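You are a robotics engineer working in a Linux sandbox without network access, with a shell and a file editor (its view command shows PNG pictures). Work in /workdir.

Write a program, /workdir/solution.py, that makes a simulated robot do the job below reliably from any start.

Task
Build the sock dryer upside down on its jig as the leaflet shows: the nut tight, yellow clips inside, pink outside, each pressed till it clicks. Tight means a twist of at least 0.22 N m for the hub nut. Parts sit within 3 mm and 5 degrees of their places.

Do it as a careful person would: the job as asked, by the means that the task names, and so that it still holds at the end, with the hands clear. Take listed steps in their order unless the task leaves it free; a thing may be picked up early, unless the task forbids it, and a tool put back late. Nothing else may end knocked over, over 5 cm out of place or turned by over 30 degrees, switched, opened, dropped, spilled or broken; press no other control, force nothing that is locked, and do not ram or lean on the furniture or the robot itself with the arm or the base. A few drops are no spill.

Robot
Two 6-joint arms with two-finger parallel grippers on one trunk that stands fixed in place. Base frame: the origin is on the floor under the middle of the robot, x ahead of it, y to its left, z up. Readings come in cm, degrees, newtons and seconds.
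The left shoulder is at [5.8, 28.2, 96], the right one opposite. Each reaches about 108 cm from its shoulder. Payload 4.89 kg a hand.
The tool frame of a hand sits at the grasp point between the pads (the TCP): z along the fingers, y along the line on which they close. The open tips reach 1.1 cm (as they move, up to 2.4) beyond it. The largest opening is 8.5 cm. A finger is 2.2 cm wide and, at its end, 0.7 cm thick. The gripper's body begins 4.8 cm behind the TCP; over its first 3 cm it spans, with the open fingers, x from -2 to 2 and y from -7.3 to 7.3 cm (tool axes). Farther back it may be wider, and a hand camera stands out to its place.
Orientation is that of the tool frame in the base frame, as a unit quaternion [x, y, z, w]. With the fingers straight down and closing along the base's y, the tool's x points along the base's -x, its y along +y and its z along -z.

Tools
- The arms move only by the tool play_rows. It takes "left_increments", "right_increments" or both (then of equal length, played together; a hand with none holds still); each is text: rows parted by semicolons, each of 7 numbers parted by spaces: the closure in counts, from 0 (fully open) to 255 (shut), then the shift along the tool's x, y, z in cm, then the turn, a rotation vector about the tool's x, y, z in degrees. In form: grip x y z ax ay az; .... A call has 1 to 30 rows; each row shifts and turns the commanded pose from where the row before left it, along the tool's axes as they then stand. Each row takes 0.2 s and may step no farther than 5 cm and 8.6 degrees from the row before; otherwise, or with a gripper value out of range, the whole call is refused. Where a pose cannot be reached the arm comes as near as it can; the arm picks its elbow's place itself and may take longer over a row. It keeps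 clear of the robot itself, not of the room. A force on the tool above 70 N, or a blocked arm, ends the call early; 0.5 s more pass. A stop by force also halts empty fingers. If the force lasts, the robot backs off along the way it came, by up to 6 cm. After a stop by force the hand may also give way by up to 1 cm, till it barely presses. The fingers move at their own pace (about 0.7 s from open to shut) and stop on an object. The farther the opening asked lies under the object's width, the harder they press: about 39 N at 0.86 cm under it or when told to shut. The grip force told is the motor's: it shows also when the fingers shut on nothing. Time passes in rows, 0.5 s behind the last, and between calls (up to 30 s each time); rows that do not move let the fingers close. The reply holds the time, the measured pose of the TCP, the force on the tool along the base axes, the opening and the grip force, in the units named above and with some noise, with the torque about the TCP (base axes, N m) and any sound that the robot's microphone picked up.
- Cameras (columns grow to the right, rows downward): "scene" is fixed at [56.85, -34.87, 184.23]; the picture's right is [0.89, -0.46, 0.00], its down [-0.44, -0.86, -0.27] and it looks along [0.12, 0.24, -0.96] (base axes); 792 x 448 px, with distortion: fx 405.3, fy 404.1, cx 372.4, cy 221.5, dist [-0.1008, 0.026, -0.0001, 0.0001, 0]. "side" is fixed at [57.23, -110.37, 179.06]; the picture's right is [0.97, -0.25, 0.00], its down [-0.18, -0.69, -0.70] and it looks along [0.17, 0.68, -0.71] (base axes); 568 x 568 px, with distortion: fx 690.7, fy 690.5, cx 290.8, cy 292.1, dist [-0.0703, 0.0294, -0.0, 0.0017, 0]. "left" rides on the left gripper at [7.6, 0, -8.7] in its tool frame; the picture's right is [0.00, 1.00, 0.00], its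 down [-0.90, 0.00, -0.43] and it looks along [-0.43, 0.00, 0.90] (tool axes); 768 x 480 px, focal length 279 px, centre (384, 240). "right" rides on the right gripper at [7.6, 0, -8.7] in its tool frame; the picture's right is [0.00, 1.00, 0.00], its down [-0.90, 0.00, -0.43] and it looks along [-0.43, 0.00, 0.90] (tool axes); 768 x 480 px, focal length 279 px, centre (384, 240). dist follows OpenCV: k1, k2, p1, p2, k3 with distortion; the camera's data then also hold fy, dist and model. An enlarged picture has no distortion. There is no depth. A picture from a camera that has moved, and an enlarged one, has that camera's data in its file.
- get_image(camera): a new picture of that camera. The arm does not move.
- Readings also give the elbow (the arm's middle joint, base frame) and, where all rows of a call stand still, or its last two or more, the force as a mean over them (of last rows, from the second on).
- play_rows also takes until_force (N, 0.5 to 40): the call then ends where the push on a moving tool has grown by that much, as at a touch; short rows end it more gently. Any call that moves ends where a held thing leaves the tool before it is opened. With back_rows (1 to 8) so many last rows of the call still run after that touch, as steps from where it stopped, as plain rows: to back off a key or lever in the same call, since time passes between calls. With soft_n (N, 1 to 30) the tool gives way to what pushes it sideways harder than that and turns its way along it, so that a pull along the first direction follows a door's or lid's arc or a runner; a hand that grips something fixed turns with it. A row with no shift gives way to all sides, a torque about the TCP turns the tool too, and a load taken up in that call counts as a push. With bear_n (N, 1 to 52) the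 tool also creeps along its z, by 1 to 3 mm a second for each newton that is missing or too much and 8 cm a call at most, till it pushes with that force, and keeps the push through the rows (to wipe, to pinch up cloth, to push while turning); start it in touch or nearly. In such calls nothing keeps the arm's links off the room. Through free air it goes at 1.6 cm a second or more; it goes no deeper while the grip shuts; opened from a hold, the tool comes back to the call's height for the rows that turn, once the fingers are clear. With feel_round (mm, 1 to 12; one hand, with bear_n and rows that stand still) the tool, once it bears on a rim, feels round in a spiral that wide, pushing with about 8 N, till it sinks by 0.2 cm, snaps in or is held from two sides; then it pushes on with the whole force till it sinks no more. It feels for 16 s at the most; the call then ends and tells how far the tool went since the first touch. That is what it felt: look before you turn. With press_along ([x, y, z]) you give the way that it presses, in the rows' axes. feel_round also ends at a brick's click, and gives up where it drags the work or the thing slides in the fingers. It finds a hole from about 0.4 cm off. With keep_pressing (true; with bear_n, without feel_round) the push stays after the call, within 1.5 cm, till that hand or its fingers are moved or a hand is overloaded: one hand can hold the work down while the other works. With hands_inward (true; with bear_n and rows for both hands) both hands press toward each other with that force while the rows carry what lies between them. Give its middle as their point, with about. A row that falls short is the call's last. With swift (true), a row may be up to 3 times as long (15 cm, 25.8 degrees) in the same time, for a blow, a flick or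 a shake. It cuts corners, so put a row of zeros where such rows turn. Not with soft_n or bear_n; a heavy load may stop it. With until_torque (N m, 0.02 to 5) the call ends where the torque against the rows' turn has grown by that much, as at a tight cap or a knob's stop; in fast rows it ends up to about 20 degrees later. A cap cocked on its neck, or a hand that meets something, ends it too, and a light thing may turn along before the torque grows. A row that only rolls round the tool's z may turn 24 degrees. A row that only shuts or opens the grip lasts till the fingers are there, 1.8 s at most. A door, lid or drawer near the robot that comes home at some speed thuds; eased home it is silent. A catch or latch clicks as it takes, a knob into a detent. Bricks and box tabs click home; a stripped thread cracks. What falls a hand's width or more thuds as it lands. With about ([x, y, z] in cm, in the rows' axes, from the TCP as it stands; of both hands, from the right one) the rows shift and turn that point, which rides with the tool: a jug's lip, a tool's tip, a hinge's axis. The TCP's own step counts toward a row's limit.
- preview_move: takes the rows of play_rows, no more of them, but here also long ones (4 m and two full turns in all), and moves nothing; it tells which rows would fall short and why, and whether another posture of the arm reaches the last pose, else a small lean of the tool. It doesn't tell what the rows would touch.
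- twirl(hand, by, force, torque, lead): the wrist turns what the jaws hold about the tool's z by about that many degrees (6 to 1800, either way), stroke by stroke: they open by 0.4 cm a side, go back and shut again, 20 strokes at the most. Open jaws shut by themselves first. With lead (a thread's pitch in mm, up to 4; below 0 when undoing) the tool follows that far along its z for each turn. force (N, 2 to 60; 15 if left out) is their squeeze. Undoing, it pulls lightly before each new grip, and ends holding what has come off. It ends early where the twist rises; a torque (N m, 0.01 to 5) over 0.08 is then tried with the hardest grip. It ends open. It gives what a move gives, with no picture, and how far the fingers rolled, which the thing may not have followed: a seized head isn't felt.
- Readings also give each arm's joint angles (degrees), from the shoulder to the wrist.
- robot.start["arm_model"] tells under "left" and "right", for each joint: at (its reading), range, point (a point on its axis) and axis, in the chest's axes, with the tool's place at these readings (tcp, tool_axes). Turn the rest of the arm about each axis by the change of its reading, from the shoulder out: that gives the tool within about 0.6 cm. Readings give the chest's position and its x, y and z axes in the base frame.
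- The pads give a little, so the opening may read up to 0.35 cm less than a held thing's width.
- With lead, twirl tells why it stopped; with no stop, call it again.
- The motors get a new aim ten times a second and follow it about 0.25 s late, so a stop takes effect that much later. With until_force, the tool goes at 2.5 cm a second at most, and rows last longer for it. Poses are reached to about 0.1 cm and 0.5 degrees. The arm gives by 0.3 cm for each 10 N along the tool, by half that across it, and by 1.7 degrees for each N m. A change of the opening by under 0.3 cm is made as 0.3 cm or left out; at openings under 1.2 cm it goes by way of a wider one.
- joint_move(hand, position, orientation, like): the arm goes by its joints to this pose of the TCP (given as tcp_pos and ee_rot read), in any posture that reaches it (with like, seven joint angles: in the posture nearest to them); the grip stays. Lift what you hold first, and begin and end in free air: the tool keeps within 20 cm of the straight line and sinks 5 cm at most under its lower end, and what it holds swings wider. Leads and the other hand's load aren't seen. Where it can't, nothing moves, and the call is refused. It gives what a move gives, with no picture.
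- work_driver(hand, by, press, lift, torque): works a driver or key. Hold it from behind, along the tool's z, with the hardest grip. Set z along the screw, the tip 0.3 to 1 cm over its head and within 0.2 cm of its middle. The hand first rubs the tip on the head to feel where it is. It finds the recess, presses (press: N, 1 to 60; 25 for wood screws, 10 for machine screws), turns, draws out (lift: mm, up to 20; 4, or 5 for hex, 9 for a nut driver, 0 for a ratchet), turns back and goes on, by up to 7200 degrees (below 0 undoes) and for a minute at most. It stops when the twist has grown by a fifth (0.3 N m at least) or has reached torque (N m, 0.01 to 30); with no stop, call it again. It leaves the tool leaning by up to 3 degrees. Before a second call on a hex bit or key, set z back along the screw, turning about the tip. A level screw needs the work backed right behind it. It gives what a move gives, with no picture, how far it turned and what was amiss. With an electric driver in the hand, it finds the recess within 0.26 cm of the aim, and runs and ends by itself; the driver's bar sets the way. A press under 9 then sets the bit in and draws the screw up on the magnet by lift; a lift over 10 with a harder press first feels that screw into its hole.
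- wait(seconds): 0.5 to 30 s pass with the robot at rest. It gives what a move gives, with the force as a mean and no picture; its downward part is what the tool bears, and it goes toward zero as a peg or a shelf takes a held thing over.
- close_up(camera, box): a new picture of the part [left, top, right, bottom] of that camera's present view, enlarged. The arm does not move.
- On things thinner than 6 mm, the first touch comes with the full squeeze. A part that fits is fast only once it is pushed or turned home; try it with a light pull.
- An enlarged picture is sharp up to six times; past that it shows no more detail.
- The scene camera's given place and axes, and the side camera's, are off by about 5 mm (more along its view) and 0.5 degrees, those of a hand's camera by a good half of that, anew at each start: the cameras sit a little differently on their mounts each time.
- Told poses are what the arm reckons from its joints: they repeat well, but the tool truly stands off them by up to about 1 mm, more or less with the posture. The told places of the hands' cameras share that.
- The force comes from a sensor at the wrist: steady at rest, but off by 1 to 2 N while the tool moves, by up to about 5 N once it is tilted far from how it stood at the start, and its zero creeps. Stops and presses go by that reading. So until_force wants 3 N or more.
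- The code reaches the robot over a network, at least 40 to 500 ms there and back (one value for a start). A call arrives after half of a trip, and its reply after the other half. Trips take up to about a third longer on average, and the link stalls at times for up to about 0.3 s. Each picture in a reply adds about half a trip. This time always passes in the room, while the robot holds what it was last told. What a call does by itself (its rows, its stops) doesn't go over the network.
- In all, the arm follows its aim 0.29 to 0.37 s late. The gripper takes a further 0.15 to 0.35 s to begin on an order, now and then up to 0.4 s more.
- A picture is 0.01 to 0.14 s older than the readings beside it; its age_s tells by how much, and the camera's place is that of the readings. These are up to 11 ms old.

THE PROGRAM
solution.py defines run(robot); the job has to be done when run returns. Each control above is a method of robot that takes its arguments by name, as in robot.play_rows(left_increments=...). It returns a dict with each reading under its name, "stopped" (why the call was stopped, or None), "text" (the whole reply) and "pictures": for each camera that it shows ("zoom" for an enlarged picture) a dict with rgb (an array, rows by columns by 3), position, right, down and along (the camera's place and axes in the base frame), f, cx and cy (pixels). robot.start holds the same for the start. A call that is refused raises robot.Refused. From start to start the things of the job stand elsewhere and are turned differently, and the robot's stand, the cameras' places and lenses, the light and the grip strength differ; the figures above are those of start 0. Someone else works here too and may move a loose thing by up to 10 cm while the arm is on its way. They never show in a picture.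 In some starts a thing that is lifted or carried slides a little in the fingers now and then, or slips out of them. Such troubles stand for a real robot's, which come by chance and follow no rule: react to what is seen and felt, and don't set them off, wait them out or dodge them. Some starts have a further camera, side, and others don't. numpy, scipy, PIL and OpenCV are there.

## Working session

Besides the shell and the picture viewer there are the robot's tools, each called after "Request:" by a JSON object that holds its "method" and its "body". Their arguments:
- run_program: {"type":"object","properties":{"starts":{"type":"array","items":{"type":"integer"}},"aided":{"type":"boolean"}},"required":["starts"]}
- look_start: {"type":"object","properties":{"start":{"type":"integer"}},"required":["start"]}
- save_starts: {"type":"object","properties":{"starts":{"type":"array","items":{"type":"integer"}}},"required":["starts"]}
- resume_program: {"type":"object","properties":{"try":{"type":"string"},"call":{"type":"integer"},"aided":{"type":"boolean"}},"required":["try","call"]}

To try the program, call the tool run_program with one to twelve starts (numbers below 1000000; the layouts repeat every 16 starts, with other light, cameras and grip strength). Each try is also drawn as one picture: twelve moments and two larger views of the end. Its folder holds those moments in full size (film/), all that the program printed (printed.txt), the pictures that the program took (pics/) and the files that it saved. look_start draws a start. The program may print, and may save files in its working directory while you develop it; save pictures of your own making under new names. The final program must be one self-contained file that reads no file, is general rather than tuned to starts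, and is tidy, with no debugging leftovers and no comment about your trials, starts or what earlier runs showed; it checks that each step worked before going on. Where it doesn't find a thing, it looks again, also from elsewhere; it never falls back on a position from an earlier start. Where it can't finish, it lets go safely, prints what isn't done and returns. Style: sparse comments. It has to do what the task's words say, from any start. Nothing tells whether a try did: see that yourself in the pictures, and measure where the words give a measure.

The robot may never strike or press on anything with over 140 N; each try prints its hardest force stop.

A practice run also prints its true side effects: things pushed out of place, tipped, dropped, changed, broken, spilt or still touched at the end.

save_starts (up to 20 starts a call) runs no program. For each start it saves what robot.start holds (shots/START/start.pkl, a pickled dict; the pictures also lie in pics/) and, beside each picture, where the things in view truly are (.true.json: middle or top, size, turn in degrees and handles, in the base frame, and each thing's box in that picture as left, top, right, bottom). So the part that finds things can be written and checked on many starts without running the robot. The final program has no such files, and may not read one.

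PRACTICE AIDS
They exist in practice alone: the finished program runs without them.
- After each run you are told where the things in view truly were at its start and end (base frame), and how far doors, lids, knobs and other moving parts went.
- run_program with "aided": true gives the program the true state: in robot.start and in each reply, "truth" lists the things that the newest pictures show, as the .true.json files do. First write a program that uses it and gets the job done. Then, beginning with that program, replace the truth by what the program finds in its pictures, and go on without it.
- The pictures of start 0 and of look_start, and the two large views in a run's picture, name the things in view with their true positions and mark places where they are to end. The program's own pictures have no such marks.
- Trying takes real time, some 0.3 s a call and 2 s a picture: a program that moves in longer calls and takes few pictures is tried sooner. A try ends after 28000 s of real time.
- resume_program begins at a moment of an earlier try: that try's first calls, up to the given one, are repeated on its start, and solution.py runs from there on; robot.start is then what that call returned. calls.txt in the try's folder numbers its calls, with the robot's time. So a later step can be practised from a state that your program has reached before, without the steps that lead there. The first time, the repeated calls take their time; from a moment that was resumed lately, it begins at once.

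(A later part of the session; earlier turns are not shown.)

```bash
cd /workdir; ls; wc -l src/*.py; cat mk.sh; cat t1.py; cat src/a_core.py
```

```text
__pycache__
cal0.py
dev.py
fitclip.py
kin0.py
last.sh
lf.py
lib0.py
mk.sh
mont.py
pics
pl.py
runs
shots
show.py
solution.py
src
src_bak1
start0
sv.py
t0.py
t1.py
t2.py
td.py
tn.py
tri.py
ty.py
v
  290 src/a_core.py
   98 src/b_parts.py
  186 src/b_search.py
  185 src/c_hand.py
  144 src/d_room.py
   59 src/dev_rec.py
  109 src/e_world.py
  229 src/f_look.py
  320 src/g_job.py
 1620 total
#!/bin/bash
# usage: mk.sh main.py [state.pkl]
cd /workdir
cat src/[a-z]_*.py src/dev_rec.py > solution.py
if [ -n "$2" ]; then echo "STATE='$(base64 -w0 $2)'" >> solution.py; fi
cat $1 >> solution.py
python3 -m py_compile solution.py
def main(robot):
    job=Job(robot)
    job.find_fixtures();checkpoint(job)
    job.build()
"""Builds the sock dryer on its jig: six arms, the hub nut, the yellow clips, the pink clips.

Lengths are in cm and angles in degrees. A pose is a 4x4 matrix in the base frame.
"""
import cv2
import numpy as np
from scipy import ndimage
from scipy.spatial import ConvexHull
from scipy.spatial.transform import Rotation

UP = np.array([0.0, 0.0, 1.0])


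# ---------------------------------------------------------------- poses

def rot(vector):
    return cv2.Rodrigues(np.radians(np.asarray(vector, float)))[0]


def pose(position=(0, 0, 0), turn=(0, 0, 0)):
    T = np.eye(4)
    T[:3, :3] = rot(turn) if np.ndim(turn) == 1 else turn
    T[:3, 3] = position
    return T


def flat(x, y, z, yaw=0.0):
    return pose((x, y, z), (0, 0, yaw))


def inv(T):
    return pose(-T[:3, :3].T @ T[:3, 3], T[:3, :3].T)


def apply(T, points):
    return np.asarray(points, float) @ T[:3, :3].T + T[:3, 3]


def shifted(T, step):
    return pose(T[:3, 3] + step, T[:3, :3])


def raised(T, height):
    return shifted(T, height * UP)


def turn_between(A, B):
    """Rotation vector from A to B in A's axes."""
    return Rotation.from_matrix(A[:3, :3].T @ B[:3, :3]).as_rotvec(degrees=True)


def distance(A, B):
    return float(np.linalg.norm(A[:3, 3] - B[:3, 3]))


def yaw_of(T):
    return float(np.degrees(np.arctan2(T[1, 0], T[0, 0])))


def lean_of(T):
    return float(np.degrees(np.arccos(np.clip(T[2, 2], -1, 1))))


def wrap(angle):
    return (angle + 180.0) % 360.0 - 180.0


def heading(yaw):
    return np.array([np.cos(np.radians(yaw)), np.sin(np.radians(yaw)), 0.0])


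def tool(position, yaw=0.0, tilt=0.0, roll=0.0):
    """Fingers down, the camera looking along yaw; tilt swings the fingertips that way."""
    turn = rot((0, 0, yaw)) @ rot((roll, 0, 0)) @ rot((0, -tilt, 0)) @ np.diag([-1.0, 1.0, -1.0])
    return pose(position, turn)


# ---------------------------------------------------------------- pictures

class View:
    """A picture with its camera; `told` is the camera's pose as the robot gives it."""

    def __init__(self, picture, correction=None):
        self.rgb = np.asarray(picture["rgb"], np.float32)
        self.smooth = cv2.GaussianBlur(self.rgb, (0, 0), 0.8)
        axes = np.array([picture["right"], picture["down"], picture["along"]], float).T
        self.told = pose(picture["position"], Rotation.from_matrix(axes).as_matrix())
        self.camera = self.told if correction is None else self.told @ correction
        self.focal = np.array([picture["f"], picture.get("fy", picture["f"])], float)
        self.centre = np.array([picture["cx"], picture["cy"]], float) - 0.5
        self.dist = picture.get("dist")
        self.size = np.array(self.rgb.shape[1::-1])
        self.hidden = np.zeros(self.rgb.shape[:2], np.uint8)

    def pixels(self, local):
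        """Pixels of points given in the camera's frame."""
        xy = local[..., :2] / np.maximum(local[..., 2:], 0.5)
        if self.dist is not None:
            k1, k2, p1, p2, k3 = self.dist
            x, y = xy[..., 0], xy[..., 1]
            r2 = np.minimum(x * x + y * y, 2.0)
            gain = 1 + r2 * (k1 + r2 * (k2 + r2 * k3))
            xy = np.stack([x * gain + 2 * p1 * x * y + p2 * (r2 + 2 * x * x),
                           y * gain + p1 * (r2 + 2 * y * y) + 2 * p2 * x * y], -1)
        return xy * self.focal + self.centre

    def project(self, points):
        return self.pixels(apply(inv(self.camera), points))

    def hide(self, corners):
        """Leaves out what a convex body with these corners covers."""
        cv2.fillConvexPoly(self.hidden, cv2.convexHull(self.project(corners).astype(np.int32)), 1)

    def shows(self, uv, margin=0):
        cell = np.clip(uv, margin, self.size - 1 - margin)
        return np.all(cell == uv, -1) & (self.hidden[cell[..., 1].astype(int), cell[..., 0].astype(int)] == 0)

    def sample(self, uv):
        grid = np.asarray(uv, np.float32)
        rows = grid.reshape(-1, grid.shape[-2], 2)
        values = cv2.remap(self.smooth, rows[..., 0], rows[..., 1], cv2.INTER_LINEAR,
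                           borderMode=cv2.BORDER_REPLICATE)
        return values.reshape(grid.shape[:-1] + (3,))


# Colour weights that fall across an edge, from a part's face outward.
LIGHT = (0.33, 0.34, 0.33)
TEAL = (-1.0, 0.5, 0.5)
WOOD = (1.0, 0.0, -1.0)
YELLOW = (0.25, 0.25, -1.0)
PINK = (0.45, -1.0, 0.35)


class Edges:
    """Sample points along a part's edges, in the part's frame.

    A point counts where the face `front` looks toward the camera and the face `back` away.
    """

    def __init__(self):
        self.rows = []

    def line(self, a, b, outward, colour, front=None, back=None, spacing=0.25, tag=0):
        a, b = np.array(a, float), np.array(b, float)
        length = np.linalg.norm(b - a)
        count = max(2, int(length / spacing + 0.37))
        for share in (np.arange(count) + 0.5) / count:
            self.point(a + share * (b - a), (b - a) / length, outward, colour, front, back, tag)

    def point(self, at, tangent, outward, colour, front=None, back=None, tag=0):
        faces = [np.zeros(3) if face is None else face for face in (front, back)]
        self.rows.append(np.concatenate([at, tangent, outward, colour, *faces, [tag]]))

    def circle(self, centre, radius, colour, sign=1, count=24, tag=0):
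        for angle in np.arange(count) * 360.0 / count:
            out = heading(angle)
            self.point(centre + radius * out, heading(angle + 90), sign * out, colour, tag=tag)

    def wall(self, a, b, out, depth, colour, spacing=0.25, tag=0):
        """The rim a-b of a top face and the foot of the wall below it."""
        a, b, out = np.array(a, float), np.array(b, float), np.array(out, float)
        self.line(a, b, out, colour, back=out, spacing=spacing, tag=tag)
        self.line(a, b, out, LIGHT, front=out, spacing=spacing, tag=tag)
        if depth:
            self.line(a - depth * UP, b - depth * UP, out, colour, front=out, spacing=2 * spacing, tag=tag)

    def table(self):
        return np.array(self.rows)


def find_edges(view, local, edges, reach):
    """Searches across each edge point, `local` being the part's pose in the camera's frame.

    Returns the rows of the points in view, the pixels found, the normals and the contrasts.
    """
    turn = local[:3, :3]
    points = apply(local, edges[:, 0:3])
    uv = view.pixels(points)
    front = np.sum(edges[:, 12:15] @ turn.T * points, 1)
    back = np.sum(edges[:, 15:18] @ turn.T * points, 1)
    rows = np.flatnonzero(view.shows(uv, 4) & (front <= 0) & (back >= 0) & (points[:, 2] > 2))
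    if not len(rows):
        return rows, np.zeros((0, 2)), np.zeros((0, 2)), np.zeros(0)
    edges, points, uv = edges[rows], points[rows], uv[rows]
    along = view.pixels(points + 0.01 * edges[:, 3:6] @ turn.T) - uv
    along /= np.linalg.norm(along, axis=1, keepdims=True) + 1e-9
    normal = along[:, ::-1] * [1, -1]
    out = view.pixels(points + 0.01 * edges[:, 6:9] @ turn.T) - uv
    normal *= np.where(np.sum(normal * out, 1) < 0, -1, 1)[:, None]

    scale = view.focal[0] / np.median(points[:, 2])
    span = float(np.clip(reach * scale, 2.0, 70.0))
    offsets = np.arange(-np.ceil(span) - 2, np.ceil(span) + 2.25, 0.5)
    line = uv[:, None] + offsets[None, :, None] * normal[:, None]
    spread = np.clip(0.04 * scale, 0.7, 3.0)
    colours = sum(view.sample(line + k * spread * along[:, None]) for k in (-2, -1, 0, 1, 2)) / 5
    profile = np.einsum("nkc,nc->nk", colours, edges[:, 9:12])
    fall = profile[:, :-4] - profile[:, 4:]
    offsets = offsets[2:-2]
    peak = (fall[:, 1:-1] >= fall[:, :-2]) & (fall[:, 1:-1] > fall[:, 2:])
    best = np.argmax(peak * fall[:, 1:-1] * np.exp(-0.7 * (offsets[1:-1] / span) ** 2), 1) + 1
    index = np.arange(len(rows))
    low, top, high = fall[index, best - 1], fall[index, best], fall[index, best + 1]
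    fine = np.clip(0.25 * (high - low) / np.maximum(2 * top - low - high, 1e-6), -0.5, 0.5)
    found = uv + (offsets[best] + fine)[:, None] * normal
    return rows, found, normal, top * peak[index, best - 1]


class Fit:
    """Fits parameters to edges. Each item is (view, edges, x -> the part's pose in that camera)."""

    def __init__(self, items, start, spread, reaches=(0.5, 0.25, 0.12, 0.06)):
        start, spread = np.array(start, float), np.array(spread, float)
        self.items, self.x = items, start.copy()
        for reach in reaches:
            self.match(reach)
            for step in range(5):
                errors = self.errors(self.x)
                slopes = np.stack([(self.errors(self.x + 1e-3 * unit) - errors) / 1e-3
                                   for unit in np.eye(len(start))], 1)
                limit = np.maximum(0.6, self.scales * reach * 0.6 ** (step + 1))
                weights = self.weights / (1 + (errors / limit) ** 2) ** 2 / np.maximum(limit, 1.0) ** 2
                normal = slopes.T @ (slopes * weights[:, None]) + np.diag(spread ** -2.0)
                pull = slopes.T @ (weights * errors) + (self.x - start) / spread ** 2
                self.x = self.x - np.linalg.solve(normal, pull)
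        self.residuals = self.errors(self.x)
        self.good = (self.weights > 0) & (np.abs(self.residuals) < np.maximum(0.8, 0.025 * self.scales))
        self.sigma = np.sqrt(np.diag(np.linalg.inv(normal)))

    def match(self, reach):
        self.matches, weights, scales, tags, owners = [], [], [], [], []
        for number, (view, edges, place) in enumerate(self.items):
            local = place(self.x)
            rows, found, normal, contrast = find_edges(view, local, edges, reach)
            self.matches.append((edges[rows, :3], found, normal))
            weights.append(np.clip(contrast / 12.0, 0, 1) ** 2 * (contrast > 2.5))
            scales.append(view.focal[0] / apply(local, edges[rows, :3])[:, 2])
            tags.append(edges[rows, 18])
            owners.append(np.full(len(rows), number))
        self.weights, self.scales = np.concatenate(weights), np.concatenate(scales)
        self.tags, self.owners = np.concatenate(tags), np.concatenate(owners)

    def errors(self, x):
        return np.concatenate([np.sum((view.pixels(apply(place(x), points)) - found) * normal, 1)
                               for (view, _, place), (points, found, normal) in zip(self.items, self.matches)])

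    def share(self, *tags):
        """The share of the points in view (with one of these tags) that lie on an edge."""
        chosen = np.isin(self.tags, tags) if tags else np.ones(len(self.tags), bool)
        return float(self.good[chosen].mean()) if chosen.sum() >= 4 else 0.0


class Solid:
    """A part of one colour, made of convex pieces, for fitting its outline from any side."""

    def __init__(self, *pieces, spacing=0.15):
        self.planes, rows = [], []
        for number, corners in enumerate(pieces):
            hull = ConvexHull(corners)
            self.planes.append(hull.equations)
            for face, neighbours in enumerate(hull.neighbors):
                for corner, other in enumerate(neighbours):
                    front, back = hull.equations[face, :3], hull.equations[other, :3]
                    if front @ back < 0.9999:
                        edges = Edges()
                        a, b = hull.points[np.delete(hull.simplices[face], corner)]
                        edges.line(a, b, front + back, (0, 0, 0), front, back, spacing, tag=number)
                        rows += edges.rows
        self.table = np.array(rows)

    def outline(self, local, colour):
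        """The edge points on the outline, `local` being the part's pose in the camera's frame."""
        eye = inv(local)[:3, 3]
        rays = self.table[:, :3] - eye
        keep = (np.sum(self.table[:, 12:15] * rays, 1) < 0) & (np.sum(self.table[:, 15:18] * rays, 1) > 0)
        table, rays = self.table[keep], rays[keep]
        keep = np.ones(len(table), bool)
        for number, planes in enumerate(self.planes):
            slope = rays @ planes[:, :3].T
            cross = (0.05 - planes[:, :3] @ eye - planes[:, 3]) / np.where(slope == 0, 1e-9, slope)
            covered = np.where(slope < 0, cross, -np.inf).max(1) < np.where(slope >= 0, cross, np.inf).min(1)
            keep &= ~covered | (table[:, 18] == number)
        table = table[keep]
        table[:, 9:12], table[:, 12:18] = colour, 0
        return table


def rings(*levels, count=12):
    """Corners of a round piece from (radius, height) pairs."""
    return [radius * heading(360.0 * (k + 0.5) / count) + height * UP for radius, height in levels for k in range(count)]
```

```bash
cd /workdir; cat src/b_parts.py src/b_search.py
```

```text
# ---------------------------------------------------------------- the parts

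TABLE = 74.0

# Jig: origin on the table under the hub's stud, x toward the middle of a side of its plate.
PLATE_HALF, PLATE_TOP, RIB_TOP = 15.4, 0.8, 1.6
HUB_RADIUS, HUB_TOP, STUD_RADIUS, STUD_TOP = 3.6, 2.72, 0.8, 4.07
PIN_CIRCLE = 2.3
SPOKES = (30, 90, 150, -150, -90, -30)

# Arm: origin under its pin hole, x toward the sockets.
ARM_START, ARM_END, ARM_HALF, ARM_TOP, COLLAR_TOP = -0.75, 13.75, 0.7, 1.2, 1.4
ARM_MIDDLE = (ARM_START + ARM_END) / 2
SOCKET_AT = {"yellow": 6.85, "pink": 12.5}

# Nut: origin under its middle.
NUT_RADIUS, NUT_FLANGE, KNOB_RADIUS, NUT_TOP = 3.3, 0.4, 1.8, 2.4

# Clip: origin at the peg's tip, z toward the jaws, y across its flat faces.
CLIP_HALF, PEG_LENGTH, CLIP_TOP = 0.59, 1.0, 6.8
CLIP_OUTLINE = ((1.0, 1.82), (0.53, 5.5), (0.3, CLIP_TOP))

# Block that holds the clips: origin on the table under its middle, x along it.
BLOCK_HALF, BLOCK_TOP = (7.5, 4.6), 1.6
BLOCK_HOLES = [(x, y) for x in (-5.5, 0.0, 5.5) for y in (-2.8, 2.8)]

# Leaflet: origin at the middle of its foot, x toward its back.
LEAFLET_HALF, LEAFLET_LENGTH, LEAFLET_LEAN = 21.15, 30.3, 30.0

COUNT = {"arm": 6, "nut": 1, "yellow": 6, "pink": 6}
NAME = {"arm": "arm", "nut": "hub nut", "yellow": "yellow clip", "pink": "pink clip"}
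COLOUR = {"arm": "teal", "yellow": "yellow", "pink": "pink"}
OUTLINE, SLOT, RIB, PIN, END, HOLE, BORE = range(1, 8)
BODY, FLANGE, PEG = range(3)


def jig_edges():
    edges = Edges()
    for spoke in SPOKES:
        out, side = heading(spoke - 30), heading(spoke + 60)
        middle = PLATE_HALF * out + PLATE_TOP * UP
        edges.wall(middle - 7.3 * side, middle + 7.3 * side, out, 0, WOOD, spacing=0.6, tag=OUTLINE)
        out, side = heading(spoke), heading(spoke + 90)
        for sign in (1, -1):
            slot, rib = 0.8 * sign * side + HUB_TOP * UP, 0.68 * sign * side + RIB_TOP * UP
            edges.line(slot + 1.6 * out, slot + 3.3 * out, -sign * side, LIGHT, spacing=0.15, tag=SLOT)
            edges.line(rib + 5 * out, rib + 14 * out, sign * side, LIGHT, spacing=0.8, tag=RIB)
        edges.circle(PIN_CIRCLE * out + 2.64 * UP, 0.3, LIGHT, count=8, tag=PIN)
    edges.circle(3.97 * UP, STUD_RADIUS, LIGHT, count=16, tag=PIN)
    return edges.table()


def arm_edges():
    edges = Edges()
    for sign in (1, -1):
        side = np.array([0, sign * ARM_HALF, ARM_TOP])
        edges.wall(side + (ARM_START + 0.1, 0, 0), side + (ARM_END - 0.1, 0, 0), (0, sign, 0), ARM_TOP, TEAL, tag=OUTLINE)
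    for x, sign in ((ARM_START, -1), (ARM_END, 1)):
        edges.wall((x, -0.6, ARM_TOP), (x, 0.6, ARM_TOP), (sign, 0, 0), ARM_TOP, TEAL, spacing=0.1, tag=END)
    edges.circle(ARM_TOP * UP, 0.325, LIGHT, sign=-1, count=20, tag=HOLE)
    for x in SOCKET_AT.values():
        edges.circle(np.array([x, 0, 1.3]), 0.31, LIGHT, sign=-1, count=20, tag=BORE)
    return edges.table()


def nut_edges():
    edges = Edges()
    corners = rings((NUT_RADIUS, NUT_FLANGE), count=32)
    for k, corner in enumerate(corners):
        edges.wall(corners[k - 1], corner, heading(k * 360 / 32), NUT_FLANGE, LIGHT, spacing=0.3, tag=OUTLINE)
    return edges.table()


def block_edges():
    edges = Edges()
    x, y = BLOCK_HALF
    for sign in (1, -1):
        edges.wall((-x, sign * y, BLOCK_TOP), (x, sign * y, BLOCK_TOP), (0, sign, 0), BLOCK_TOP, WOOD, 0.5, OUTLINE)
        edges.wall((sign * x, -y, BLOCK_TOP), (sign * x, y, BLOCK_TOP), (sign, 0, 0), BLOCK_TOP, WOOD, 0.5, OUTLINE)
    return edges.table()


def leaflet_edges():
    edges = Edges()
    slope = rot((0, LEAFLET_LEAN, 0)) @ UP
    edges.line((0, -LEAFLET_HALF, 0), (0, LEAFLET_HALF, 0), -slope, LIGHT, spacing=1.0, tag=OUTLINE)
    for sign in (1, -1):
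        corner = np.array([0, sign * LEAFLET_HALF, 0])
        edges.line(corner, corner + LEAFLET_LENGTH * slope, (0, sign, 0), LIGHT, spacing=1.0, tag=END)
    return edges.table()


JIG_EDGES, ARM_EDGES, NUT_EDGES = jig_edges(), arm_edges(), nut_edges()
BLOCK_EDGES, LEAFLET_EDGES = block_edges(), leaflet_edges()
CLIP_SOLID = Solid([(i * half, k * CLIP_HALF, z) for half, z in CLIP_OUTLINE for i in (1, -1) for k in (1, -1)],
                   rings((0.65, PEG_LENGTH), (0.65, 1.3)), rings((0.215, 0), (0.295, 0.08), (0.295, PEG_LENGTH)))


# ---------------------------------------------------------------- searching the table

WORK_MIDDLE, WORK_HALF = (85.0, 0.0), (42.0, 80.0)


def tint(rgb, name):
    """How much of the named colour each pixel has, from 0 to 1."""
    r, g, b = np.moveaxis(rgb, -1, 0)
    mean = (r + g + b) / 3 + 10
    if name == "white":
        return np.log(np.minimum(np.minimum(r, g), b) + 10)
    amount, low, high = {"teal": (np.minimum(g, b) - r - 0.7 * np.abs(b - g), 0.05, 0.3),
                         "wood": (r - b, 0.12, 0.35),
                         "yellow": (2 * g - r - b, 0.25, 0.5),
                         "pink": (r + b - 2 * g, 0.25, 0.55)}[name]
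    return np.clip((amount / mean - low) / (high - low), 0, 1)


def hexagon(u, v):
    return np.max([np.abs(u * x + v * y) for x, y, _ in map(heading, (0, 60, 120))], 0) - PLATE_HALF


def rectangle(half_u, half_v):
    return lambda u, v: np.maximum(np.abs(u) - half_u, np.abs(v) - half_v)


class Overhead:
    """A picture redrawn as seen from above, on a level plane at the given height."""

    CELL = 0.25

    def __init__(self, view, height, middle=WORK_MIDDLE, half=WORK_HALF):
        axes = [np.arange(middle[k] - half[k], middle[k] + half[k], self.CELL) for k in (0, 1)]
        self.points = np.stack(np.meshgrid(*axes, [height], indexing="ij"), -1)[:, :, 0]
        uv = view.project(self.points)
        self.seen = view.shows(uv) & (apply(inv(view.camera), self.points)[..., 2] > 2)
        self.rgb = view.sample(uv)

    def search(self, colour, shape, yaws, least, apart, inner=2.0, gap=0.4, outer=1.0):
        """Places (score, pose) where a shape has more of the colour than its surroundings, the best first.

        `shape` gives the distance outside its outline for coordinates along and across it.
        """
        amount = tint(self.rgb, colour).astype(np.float32)
        amount[~self.seen] = np.median(amount[self.seen]) if colour == "white" and self.seen.any() else 0
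        grid = np.arange(-100, 101) * self.CELL
        x, y = np.meshgrid(grid, grid, indexing="ij")
        scores = []
        for yaw in yaws:
            c, s, _ = heading(yaw)
            outside = shape(c * x + s * y, c * y - s * x)
            rim, ring = (outside > -inner) & (outside < -0.1), (outside > gap) & (outside < gap + outer)
            size = int(np.abs(np.argwhere(ring) - 100).max())
            kernel = (rim / rim.sum() - ring / ring.sum())[100 - size:101 + size, 100 - size:101 + size]
            scores.append(cv2.filter2D(amount, -1, kernel.astype(np.float32), borderType=cv2.BORDER_REPLICATE))
        best, turn, found = np.max(scores, 0), np.argmax(scores, 0), []
        while best.max() > least and len(found) < 30:
            cell = np.unravel_index(np.argmax(best), best.shape)
            place = flat(*self.points[cell][:2], TABLE, yaws[turn[cell]])
            found.append((float(best[cell]), place))
            local = apply(inv(place), self.points)
            best[shape(local[..., 0], local[..., 1]) < apart] = -1
        return found


LEVEL = (1, 1, 0.02, 0.05, 0.05, 5)
COARSE, FINE = (1.2, 0.6, 0.3, 0.15), (0.4, 0.2, 0.1, 0.06)


def fit_pose(views, edges, guess, spread=LEVEL, reaches=FINE, frame=None):
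    """Fits a pose; `edges` is a table, or gives one for a pose in a camera's frame.

    `spread` tells how far the guess may be off along and round the axes of `frame`, or else its own.
    """
    frame = guess if frame is None else frame
    inner = inv(frame) @ guess
    items = [(view, edges(inv(view.camera) @ guess) if callable(edges) else edges,
              lambda x, outer=inv(view.camera) @ frame: outer @ pose(x[:3], x[3:]) @ inner) for view in views]
    fit = Fit(items, np.zeros(6), spread, reaches)
    return frame @ pose(fit.x[:3], fit.x[3:]) @ inner, fit


def best_fit(views, kind, guesses, spread, frame_of):
    """Fits a part from each of some rough guesses, twice over, and gives the best pose with its fit."""
    fits = []
    for guess in guesses:
        for reaches in (COARSE, FINE):
            guess, fit = fit_pose(views, part_edges(kind), guess, spread, reaches, frame_of(guess))
        fits.append((guess, fit))
    return max(fits, key=lambda entry: entry[1].share(), default=(None, None))


def part_edges(kind, without=None):
    if kind in ("arm", "nut"):
        return ARM_EDGES if kind == "arm" else NUT_EDGES

    def outline(local):
        table = CLIP_SOLID.outline(local, YELLOW if kind == "yellow" else PINK)
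        return table[table[:, 18] != without]

    return outline


def search_jig(view):
    found = Overhead(view, TABLE + PLATE_TOP).search("wood", hexagon, range(-30, 30, 3), 0.5, 10)
    return [place for _, place in found]


def search_blocks(view):
    found = Overhead(view, TABLE + BLOCK_TOP).search("wood", rectangle(*BLOCK_HALF), range(0, 180, 6), 0.55, 4, inner=5)
    return [place for _, place in found]


def search_leaflet(view):
    def foot(u, v):
        return np.maximum(np.where(u > 4, u, -u), np.abs(v) - LEAFLET_HALF)

    found = Overhead(view, TABLE).search("white", foot, range(-45, 46, 3), 0.15, 4, inner=3)
    return [place for _, place in found]


def search_arms(view, height=TABLE, **region):
    plan = Overhead(view, height + 0.9, **region)
    found = plan.search("teal", rectangle(ARM_END - ARM_MIDDLE, ARM_HALF), range(0, 180, 3), 0.5, 0.6, gap=0.5, outer=2.0)
    return [(score, place @ flat(-ARM_MIDDLE, 0, height - TABLE)) for score, place in found]


def search_nuts(view, height=TABLE, **region):
    plan = Overhead(view, height + NUT_FLANGE, **region)
    found = plan.search("white", lambda u, v: np.hypot(u, v) - NUT_RADIUS, [0], 0.2, 3, inner=4, gap=0.7)
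    return [(score, raised(place, height - TABLE)) for score, place in found]


def clip_shows(view, place, kind):
    """How much of a clip's colour there is where it would stand."""
    return tint(view.sample(view.project(apply(place, [(0, 0, z) for z in (2.5, 3.5, 4.5, 5.5)]))), kind).mean()


def search_spots(view, kind):
    """Points over the table where something may be such a part, however it lies."""
    if kind == "nut":
        return [place[:3, 3] for _, place in search_nuts(view)[:8]]
    plan = Overhead(view, TABLE + 1.5)
    mask = ndimage.binary_opening((tint(plan.rgb, COLOUR[kind]) > 0.5) & plan.seen, np.ones((2, 2)))
    labels, count = ndimage.label(ndimage.binary_closing(mask, iterations=2))
    patches = sorted((plan.points[labels == k + 1] for k in range(count)), key=len, reverse=True)
    return [patch.mean(0) for patch in patches if 1.5 < len(patch) * plan.CELL ** 2 < 45]


def carve(views, kind, near):
    """The middle and the direction of the lump that has the part's colour in all views."""
    axes = [near[0] + np.arange(-12, 12, 0.3), near[1] + np.arange(-12, 12, 0.3), TABLE + np.arange(0, 9, 0.3)]
    points = np.stack(np.meshgrid(*axes, indexing="ij"), -1)
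    seen, coloured = 0, 0
    for view in views:
        uv = view.project(points)
        seen += view.shows(uv).astype(int)
        coloured += view.shows(uv) & (tint(view.sample(uv), COLOUR[kind]) > 0.4)
    filled = (seen >= 2) & (coloured == seen)
    labels, count = ndimage.label(ndimage.binary_dilation(filled, iterations=2))
    lump = max((points[filled & (labels == k + 1)] for k in range(count)), key=len, default=[])
    if len(lump) < 40:
        return None, None
    middle = lump.mean(0)
    direction = np.linalg.svd(lump - middle, full_matrices=False)[2][0]
    return middle + direction * np.mean(np.percentile((lump - middle) @ direction, (1, 99))), direction


def rough_poses(views, kind, near):
    if kind == "nut":
        return [place for height in (0, 1.4, 2.8)
                for _, place in search_nuts(views[0], TABLE + height, middle=near, half=(8, 8))[:2]]
    middle, direction = carve(views, kind, near)
    if middle is None:
        return []
    poses = []
    for along in (direction, -direction):
        yaw, slope = np.degrees([np.arctan2(along[1], along[0]), np.arcsin(along[2])])
        lying = flat(*middle, yaw) @ pose(turn=(0, -slope, 0))
        if kind == "arm":
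            poses += [lying @ pose(turn=(roll, 0, 0)) @ flat(-ARM_MIDDLE, 0, -0.6) for roll in (0, 30, -30)]
        else:
            poses += [lying @ pose(turn=(0, 90, 0)) @ flat(0, 0, -CLIP_TOP / 2, roll) for roll in (0, 45, 90, 135)]
    return poses
```

```bash
cd /workdir; cat src/c_hand.py src/d_room.py
```

```text
# ---------------------------------------------------------------- the robot

SHOULDER_X, SHOULDER_Y, SHOULDER_Z = 6.0, 42.0, 96.0
ARM_LENGTH, WRIST_SIDE, WRIST_AHEAD, HAND_LENGTH = 81.7, 13.4, 10.0, 24.22
ROLL_LIMIT = 168.0
FINGER_HALF, TIP_THICKNESS = 1.1, 0.7
SHUT, WIDE = 0.0, 8.5
STIFFNESS = np.array([50.0, 50.0, 18.0])  # N for each cm that the tool is held back from its aim


class Trouble(Exception):
    """A step didn't work as it should."""


def finger_reach(opening):
    return np.sqrt(32.6 - (opening / 2 - 0.6) ** 2) - 3.3


def hand_balls(opening):
    """The hand as balls (x, y, z, radius) in the tool frame."""
    inner, tip = opening / 2, finger_reach(opening)
    balls = [(0, 0, z, 4.0) for z in (-8.8, -12, -15, -18, -21)]
    balls += [(8.4, 0, -9.8, 2.2), (5.2, 0, -11, 1.6), (-4, 0, -10, 2.2)]
    for sign in (1, -1):
        balls += [(x, sign * (inner + 0.35), tip - 0.35, 0.35) for x in (-0.75, 0, 0.75)]
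        balls += [(x, sign * (inner + 0.65), tip - back, 0.65) for x in (-0.5, 0.5) for back in (1.2, 2.2, 3.2)]
        balls += [(x, sign * (inner + 1.2), tip - 4.7, 1.3) for x in (-0.7, 0.7)]
        balls += [(0, sign * (inner / 2 + 2.8), -4.6, 2.0), (0, sign * 5.2, -7, 2.1)]
    return np.array(balls, float)


def finger_corners(opening):
    """Corners of the convex pieces of the fingers and the palm, in the tool frame."""
    inner, tip = opening / 2, finger_reach(opening)
    yield [(x, y, z) for x in (-2.2, 2.2) for y in (-7.3, 7.3) for z in (-4.7, -7)]
    for sign in (1, -1):
        yield [(x, sign * (inner + y), tip - back) for x in (-1.2, 1.2)
               for y, back in ((-0.05, -0.1), (0.8, -0.1), (1.4, 0.6), (1.4, 4), (-0.05, 4))]
        yield [(x, sign * y, z) for x in (-2, 2)
               for y, z in ((inner, tip - 4), (inner + 2.5, tip - 4), (7.3, -6), (1, -6))]


def posture(side, T):
    """The reach left over, the last joint's angle and the wrist's points for a tool pose."""
    sign = 1 if side == "left" else -1
    shoulder = np.array([SHOULDER_X, sign * SHOULDER_Y, SHOULDER_Z])
    wrist = T[:3, 3] - HAND_LENGTH * T[:3, 2] - shoulder
    azimuth = np.arctan2(wrist[1], wrist[0]) + sign * np.arcsin(WRIST_SIDE / max(np.hypot(*wrist[:2]), 20))
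    across = np.array([-np.sin(azimuth), np.cos(azimuth), 0.0])
    z = T[:3, 2]
    ahead = np.array([-z[2] * across[1], z[2] * across[0], z[0] * across[1] - z[1] * across[0]])
    ahead /= np.linalg.norm(ahead)
    inner = wrist - WRIST_AHEAD * ahead
    outer = inner + sign * WRIST_SIDE * across
    roll = np.degrees(np.arctan2(T[:3, 1] @ ahead, -T[:3, 0] @ ahead))
    return ARM_LENGTH - np.linalg.norm(outer), roll, np.array([wrist, inner, outer]) + shoulder


def reaches(side, T, spare=0.7):
    left_over, roll, _ = posture(side, T)
    return left_over > spare and abs(roll) < ROLL_LIMIT


def within_reach(side, T, spare=0.3):
    """The pose, drawn toward the shoulder as far as is needed."""
    for _ in range(6):
        left_over, _, points = posture(side, T)
        if left_over >= spare:
            break
        inward = np.array([SHOULDER_X, SHOULDER_Y if side == "left" else -SHOULDER_Y, points[2, 2]]) - points[2]
        T = shifted(T, (spare - left_over + 0.05) * inward / np.linalg.norm(inward))
    return T


def line(side, start, goal, step):
    """Poses along a straight line; the last joint turns the way that its range allows."""
    swing = np.cross(start[:3, 2], goal[:3, 2])
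    swing *= np.degrees(np.arccos(np.clip(start[:3, 2] @ goal[:3, 2], -1, 1))) / max(np.linalg.norm(swing), 1e-9)
    roll_from, roll_to = posture(side, start)[1], posture(side, goal)[1]

    def between(share):
        T = within_reach(side, pose(start[:3, 3] + share * (goal[:3, 3] - start[:3, 3]),
                                    rot(share * swing) @ start[:3, :3]), 0.1)
        missing = roll_from + share * (roll_to - roll_from) - posture(side, T)[1]
        return T @ pose(turn=(0, 0, missing))

    count = max(1, int(np.ceil(distance(start, goal) / step)), int(abs(roll_to - roll_from) / 30))
    while True:
        poses = [between((k + 1) / count) for k in range(count - 1)] + [goal]
        pairs = list(zip([start] + poses, poses))
        turns = [np.linalg.norm(turn_between(a, b)) for a, b in pairs]
        if max(turns) < 8.3 and max(distance(a, b) for a, b in pairs) < 4.9:
            return poses
        if count > 500:
            raise Trouble("no smooth way for the hand")
        count = max(count + 1, int(sum(turns) / 8.3))


class Hand:
    def __init__(self, robot, side):
        self.robot, self.side = robot, side
        self.sign = 1 if side == "left" else -1
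        self.rest = tool((40, 38 * self.sign, 104))
        self.opening = WIDE
        self.part = self.held = self.jig = None
        self.correction = np.eye(4)
        self.heard, self.free_force = "", np.zeros(3)
        self.read(robot.start)
        view = View(robot.start["pictures"][side])
        self.focal, self.centre = view.focal[0], view.centre + 0.5
        self.mounts = [inv(self.pose) @ view.told]

    def read(self, reply):
        self.pose = pose(reply[self.side + "_tcp_pos"],
                         Rotation.from_quat(reply[self.side + "_ee_rot"]).as_matrix())
        self.force = np.array(reply[self.side + "_wrist_force"], float)
        self.torque = np.array(reply[self.side + "_ft_torque"], float)
        self.width = reply[self.side + "_gripper_width"]
        self.stopped, self.text = reply.get("stopped"), reply["text"]
        self.heard += " ".join(line for line in self.text.splitlines() if line.startswith("heard"))

    def wait(self):
        self.read(self.robot.wait(seconds=0.5))

    def play(self, poses, **options):
        """Goes through the poses, one row each. Returns False if the move was stopped."""
        counts = int(round(np.clip(255 * (1 - self.opening / 8.53), 0, 255)))
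        rows, last = [], self.pose
        for T in poses:
            step = np.concatenate([apply(inv(last), T[:3, 3]), turn_between(last, T)])
            rows.append(" ".join([str(counts)] + [f"{value:.4f}" for value in step]))
            last = T
        for first in range(0, len(rows), 30):
            self.read(self.robot.play_rows(**{self.side + "_increments": ";".join(rows[first:first + 30])}, **options))
            if self.stopped:
                return False
        return True

    def move(self, *goals, step=4.0, settle=0, **options):
        poses, last = [], self.pose
        for goal in goals:
            poses += [last] * bool(poses) + line(self.side, last, goal, step)
            last = goal
        return self.play(poses + [last] * settle, **options)

    def rise(self, height, **options):
        return self.move(within_reach(self.side, raised(self.pose, height), 0.1), **options)

    def is_empty(self):
        return self.width < 0.5

    def push(self):
        """The force on the tool, less what it read in free air."""
        return self.force - self.free_force

    def ease(self):
        """Takes the push off."""
        self.play([shifted(self.pose, 0.9 * self.push() / STIFFNESS)] * 2)

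    def set_opening(self, opening):
        self.opening = opening
        self.play([self.pose] * 2)

    def look(self, at=None, size=None):
        """A picture from the hand's camera; with `at`, enlarged to about `size` cm around that point."""
        if size is None:
            picture = self.robot.get_image(camera=self.side)["pictures"][self.side]
        else:
            local = apply(inv(self.pose @ self.mount() @ self.correction), at)
            half = np.clip(0.5 * size * self.focal / local[2] * np.array([1.6, 1.0]), (64, 40), self.centre)
            middle = np.clip(self.centre + self.focal * local[:2] / local[2], half, 2 * self.centre - half)
            box = [int(v) for v in np.concatenate([middle - half, middle + half])]
            picture = self.robot.close_up(camera=self.side, box=box)["pictures"]["zoom"]
        view = View(picture, self.correction)
        self.mounts.append(inv(self.pose) @ view.told)
        self.pose = view.told @ inv(self.mount())
        for corners in finger_corners(self.width):
            view.hide(apply(self.pose, corners))
        return view

    def mount(self):
        turn = Rotation.from_matrix([T[:3, :3] for T in self.mounts]).mean().as_matrix()
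        return pose(np.median([T[:3, 3] for T in self.mounts], 0), turn)


# ---------------------------------------------------------------- keeping clear

def box(T, middle, half, radius=0.0):
    """A box in the frame T, grown sideways by a radius."""
    return T @ pose(middle), half, radius


def slab(T, half, top, radius=0.0):
    return box(T, (0, 0, top - 2), (*half, 2), radius)


# A clip lying along x on a level top: on one of its flat faces, or on one of its levers.
LYING = [flat(0, 0, height) @ pose(turn=(0, pitch, 0)) @ flat(0, 0, 0, roll)
         for height, pitch, rolls in ((CLIP_HALF, 90, (90, -90)), (1.22, 97.3, (0, 180))) for roll in rolls]


class Part:
    """An arm, the nut or a clip (kind "yellow" or "pink"); `spoke` tells where it is built in."""

    def __init__(self, kind, place):
        self.kind, self.pose, self.spoke, self.fallen = kind, place, None, False

    def middle(self):
        return apply(self.pose, {"arm": (ARM_MIDDLE, 0, 0.7), "nut": (0, 0, 1.2)}.get(self.kind, (0, 0, 3.4)))

    def corners(self, margin):
        if self.kind == "arm":
            corners = [(x, y, z) for x in (ARM_START, ARM_END) for y in (-ARM_HALF, ARM_HALF) for z in (0, COLLAR_TOP)]
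        elif self.kind == "nut":
            corners = rings((NUT_RADIUS, 0), (NUT_RADIUS, NUT_FLANGE), (KNOB_RADIUS, NUT_TOP))
        else:
            corners = [(i * half, k * CLIP_HALF, z) for half, z in ((0.4, 0), *CLIP_OUTLINE) for i in (1, -1) for k in (1, -1)]
        return (np.array(corners)[:, None] + margin * np.vstack([np.eye(3), -np.eye(3)])).reshape(-1, 3)

    def resting(self):
        """How the part would best be laid on the table, its middle over the origin."""
        if self.kind in SOCKET_AT:
            return flat(-CLIP_TOP / 2, 0, 0) @ max(LYING, key=lambda T: T[2, :3] @ self.pose[2, :3])
        return flat(-ARM_MIDDLE * (self.kind == "arm"), 0, 0)

    def boxes(self):
        if self.kind == "arm":
            return [box(self.pose, (ARM_MIDDLE, 0, 0.7), (ARM_END - ARM_MIDDLE, ARM_HALF, 0.7))]
        if self.kind == "nut":
            return [box(self.pose, (0, 0, top / 2), (0, 0, top / 2), radius)
                    for top, radius in ((NUT_FLANGE, NUT_RADIUS), (NUT_TOP, KNOB_RADIUS))]
        return [box(self.pose, (0, 0, 3.9), (0.9, CLIP_HALF, 2.9))]

    def balls(self):
        if self.kind == "arm":
            return np.array([(x, 0, 0.7, 0.75) for x in np.linspace(0, 13, 14)])
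        if self.kind == "nut":
            return np.array([(*at, 0.4) for at in rings((2.9, 0.4), count=16) + rings((1.5, 0.4), count=8)])
        return np.array([(0, 0, 0.3, 0.3)] + [(0, 0, z, 0.9) for z in (2, 3.3, 4.6, 5.9)])


def placed(T, balls):
    return np.column_stack([apply(T, balls[:, :3]), balls[:, 3]])


class Room:
    def __init__(self, boxes):
        self.turns = np.array([T[:3, :3] for T, _, _ in boxes])
        self.middles = np.array([T[:3, 3] for T, _, _ in boxes])
        self.halves = np.array([half for _, half, _ in boxes], float)
        self.radii = np.array([radius for _, _, radius in boxes])

    def gap(self, balls):
        local = (balls[None, :, :3] - self.middles[:, None]) @ self.turns
        x, y, z = np.moveaxis(np.abs(local) - self.halves[:, None], -1, 0)
        side = np.hypot(np.maximum(x, 0), np.maximum(y, 0)) + np.minimum(np.maximum(x, y), 0) - self.radii[:, None]
        away = np.hypot(np.maximum(side, 0), np.maximum(z, 0)) + np.minimum(np.maximum(side, z), 0)
        return float((away - balls[:, 3]).min())

    def clearance(self, side, T, balls):
        """The gap round a tool pose, for balls in the tool frame and the wrist."""
        wrist = np.column_stack([posture(side, T)[2], np.full(3, 6.5)])
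        return self.gap(np.vstack([placed(T, balls), wrist]))

    def route(self, side, start, goal, balls, margin=1.2):
        """Waypoints of a low way that keeps clear."""
        ends = [self.clearance(side, T, balls) for T in (start, goal)]
        level, best = max(start[2, 3], goal[2, 3]), (-np.inf, None)
        for lift, back in ((0, 0), (1.5, 0), (3, 0), (5, 0), (8, 0), (3, 8), (8, 8), (12, 0), (8, 16), (16, 16)):
            tops = [within_reach(side, shifted(T, (-back, 0, level + lift - T[2, 3]))) for T in (start, goal)]
            stops = [start] + [T for T, end in zip(tops, (start, goal)) if distance(T, end) > 0.3] + [goal]
            spare = np.inf
            for a, b in zip(stops, stops[1:]):
                for T in line(side, a, b, 1.2):
                    need = min(margin, *(gap - 0.15 + 0.1 * np.hypot(*(T - end)[:2, 3])
                                         for gap, end in zip(ends, (start, goal))))
                    spare = min(spare, self.clearance(side, T, balls) - need)
            if spare >= 0:
                return stops[1:]
            best = max(best, (spare, stops[1:]), key=lambda entry: entry[0])
        if best[0] < -margin / 2:
            raise Trouble("no clear way for the hand")
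        return best[1]


# ---------------------------------------------------------------- grips

HOVER = {"arm": 3.0, "nut": 3.5, "yellow": 4.8, "pink": 4.8}
OPENING = {"arm": 2.4, "nut": 5.2, "yellow": 2.8, "pink": 2.8}
HELD_WIDTH = {"arm": 2 * ARM_HALF, "nut": 2 * KNOB_RADIUS, "yellow": 2 * CLIP_HALF, "pink": 2 * CLIP_HALF}


def fingertips(kind):
    tip = finger_reach(HELD_WIDTH[kind])
    return [(i * FINGER_HALF, k * (OPENING[kind] / 2 + TIP_THICKNESS), tip) for i in (1, -1) for k in (1, -1)]


def pinch(x, floor, kind, yaw, tilt, roll=0.0):
    """A grip at x on a part's axis, with the lowest corner of the fingertips at the height `floor`."""
    T = tool((0, 0, 0), yaw, tilt, roll)
    contact = apply(T, (0, 0, finger_reach(HELD_WIDTH[kind]) - 0.6))
    return shifted(T, (x - contact[0], -contact[1], floor - apply(T, fingertips(kind))[:, 2].min()))


def grips(kind):
    """Tool poses in a part's frame, each with a cost that grows the less plain the grip is."""
    if kind == "arm":
        return [(abs(tilt) / 10 + abs(roll) / 2 + extra + (yaw == 180) * 0.8, pinch(x, 0.15, kind, yaw, tilt, roll))
                for x, extra in ((4.0, 0), (9.7, 1), (6.0, 1), (2.8, 1.5), (12.5, 2.5)) for yaw in (0, 180)
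                for tilt in (0, 10, -10, 20, -20, 30, -30, 40, -40) for roll in (0, 6, -6, 12, -12, 18, -18)]
    if kind == "nut":
        return [(tilt / 5, pinch(0, NUT_FLANGE + 0.15, kind, yaw, tilt))
                for yaw in range(0, 360, 15) for tilt in (0, 10, 20, 30, 38, 45)]
    standing = [(abs(tilt - 10) / 8 + (tilt < 0), tool((0, 0, 5.8), yaw, tilt)) for yaw in (0, 180) for tilt in range(-35, 36, 5)]
    return standing + [(5 + extra + abs(tilt) / 30 + abs(roll) / 5, inv(T) @ pinch(x, 0.3, kind, yaw, tilt, roll))
                       for T in LYING for x, extra in ((4.0, 0), (2.8, 1), (5.8, 1.5)) for yaw in (0, 180)
                       for tilt in (0, 15, -15, 30, -30, 42, 50, 57) for roll in (0, 12, -12)]


def firm(kind, grip):
    """Whether a grip will do for turning the nut or pressing a clip home."""
    if kind in SOCKET_AT:
        return abs(grip[1, 1]) > 0.99 and grip[2, 2] < -0.77 and grip[2, 3] > 5
    return kind == "arm" or grip[2, 2] < -0.995


GRIPS = {kind: sorted(grips(kind), key=lambda entry: entry[0]) for kind in OPENING}
```

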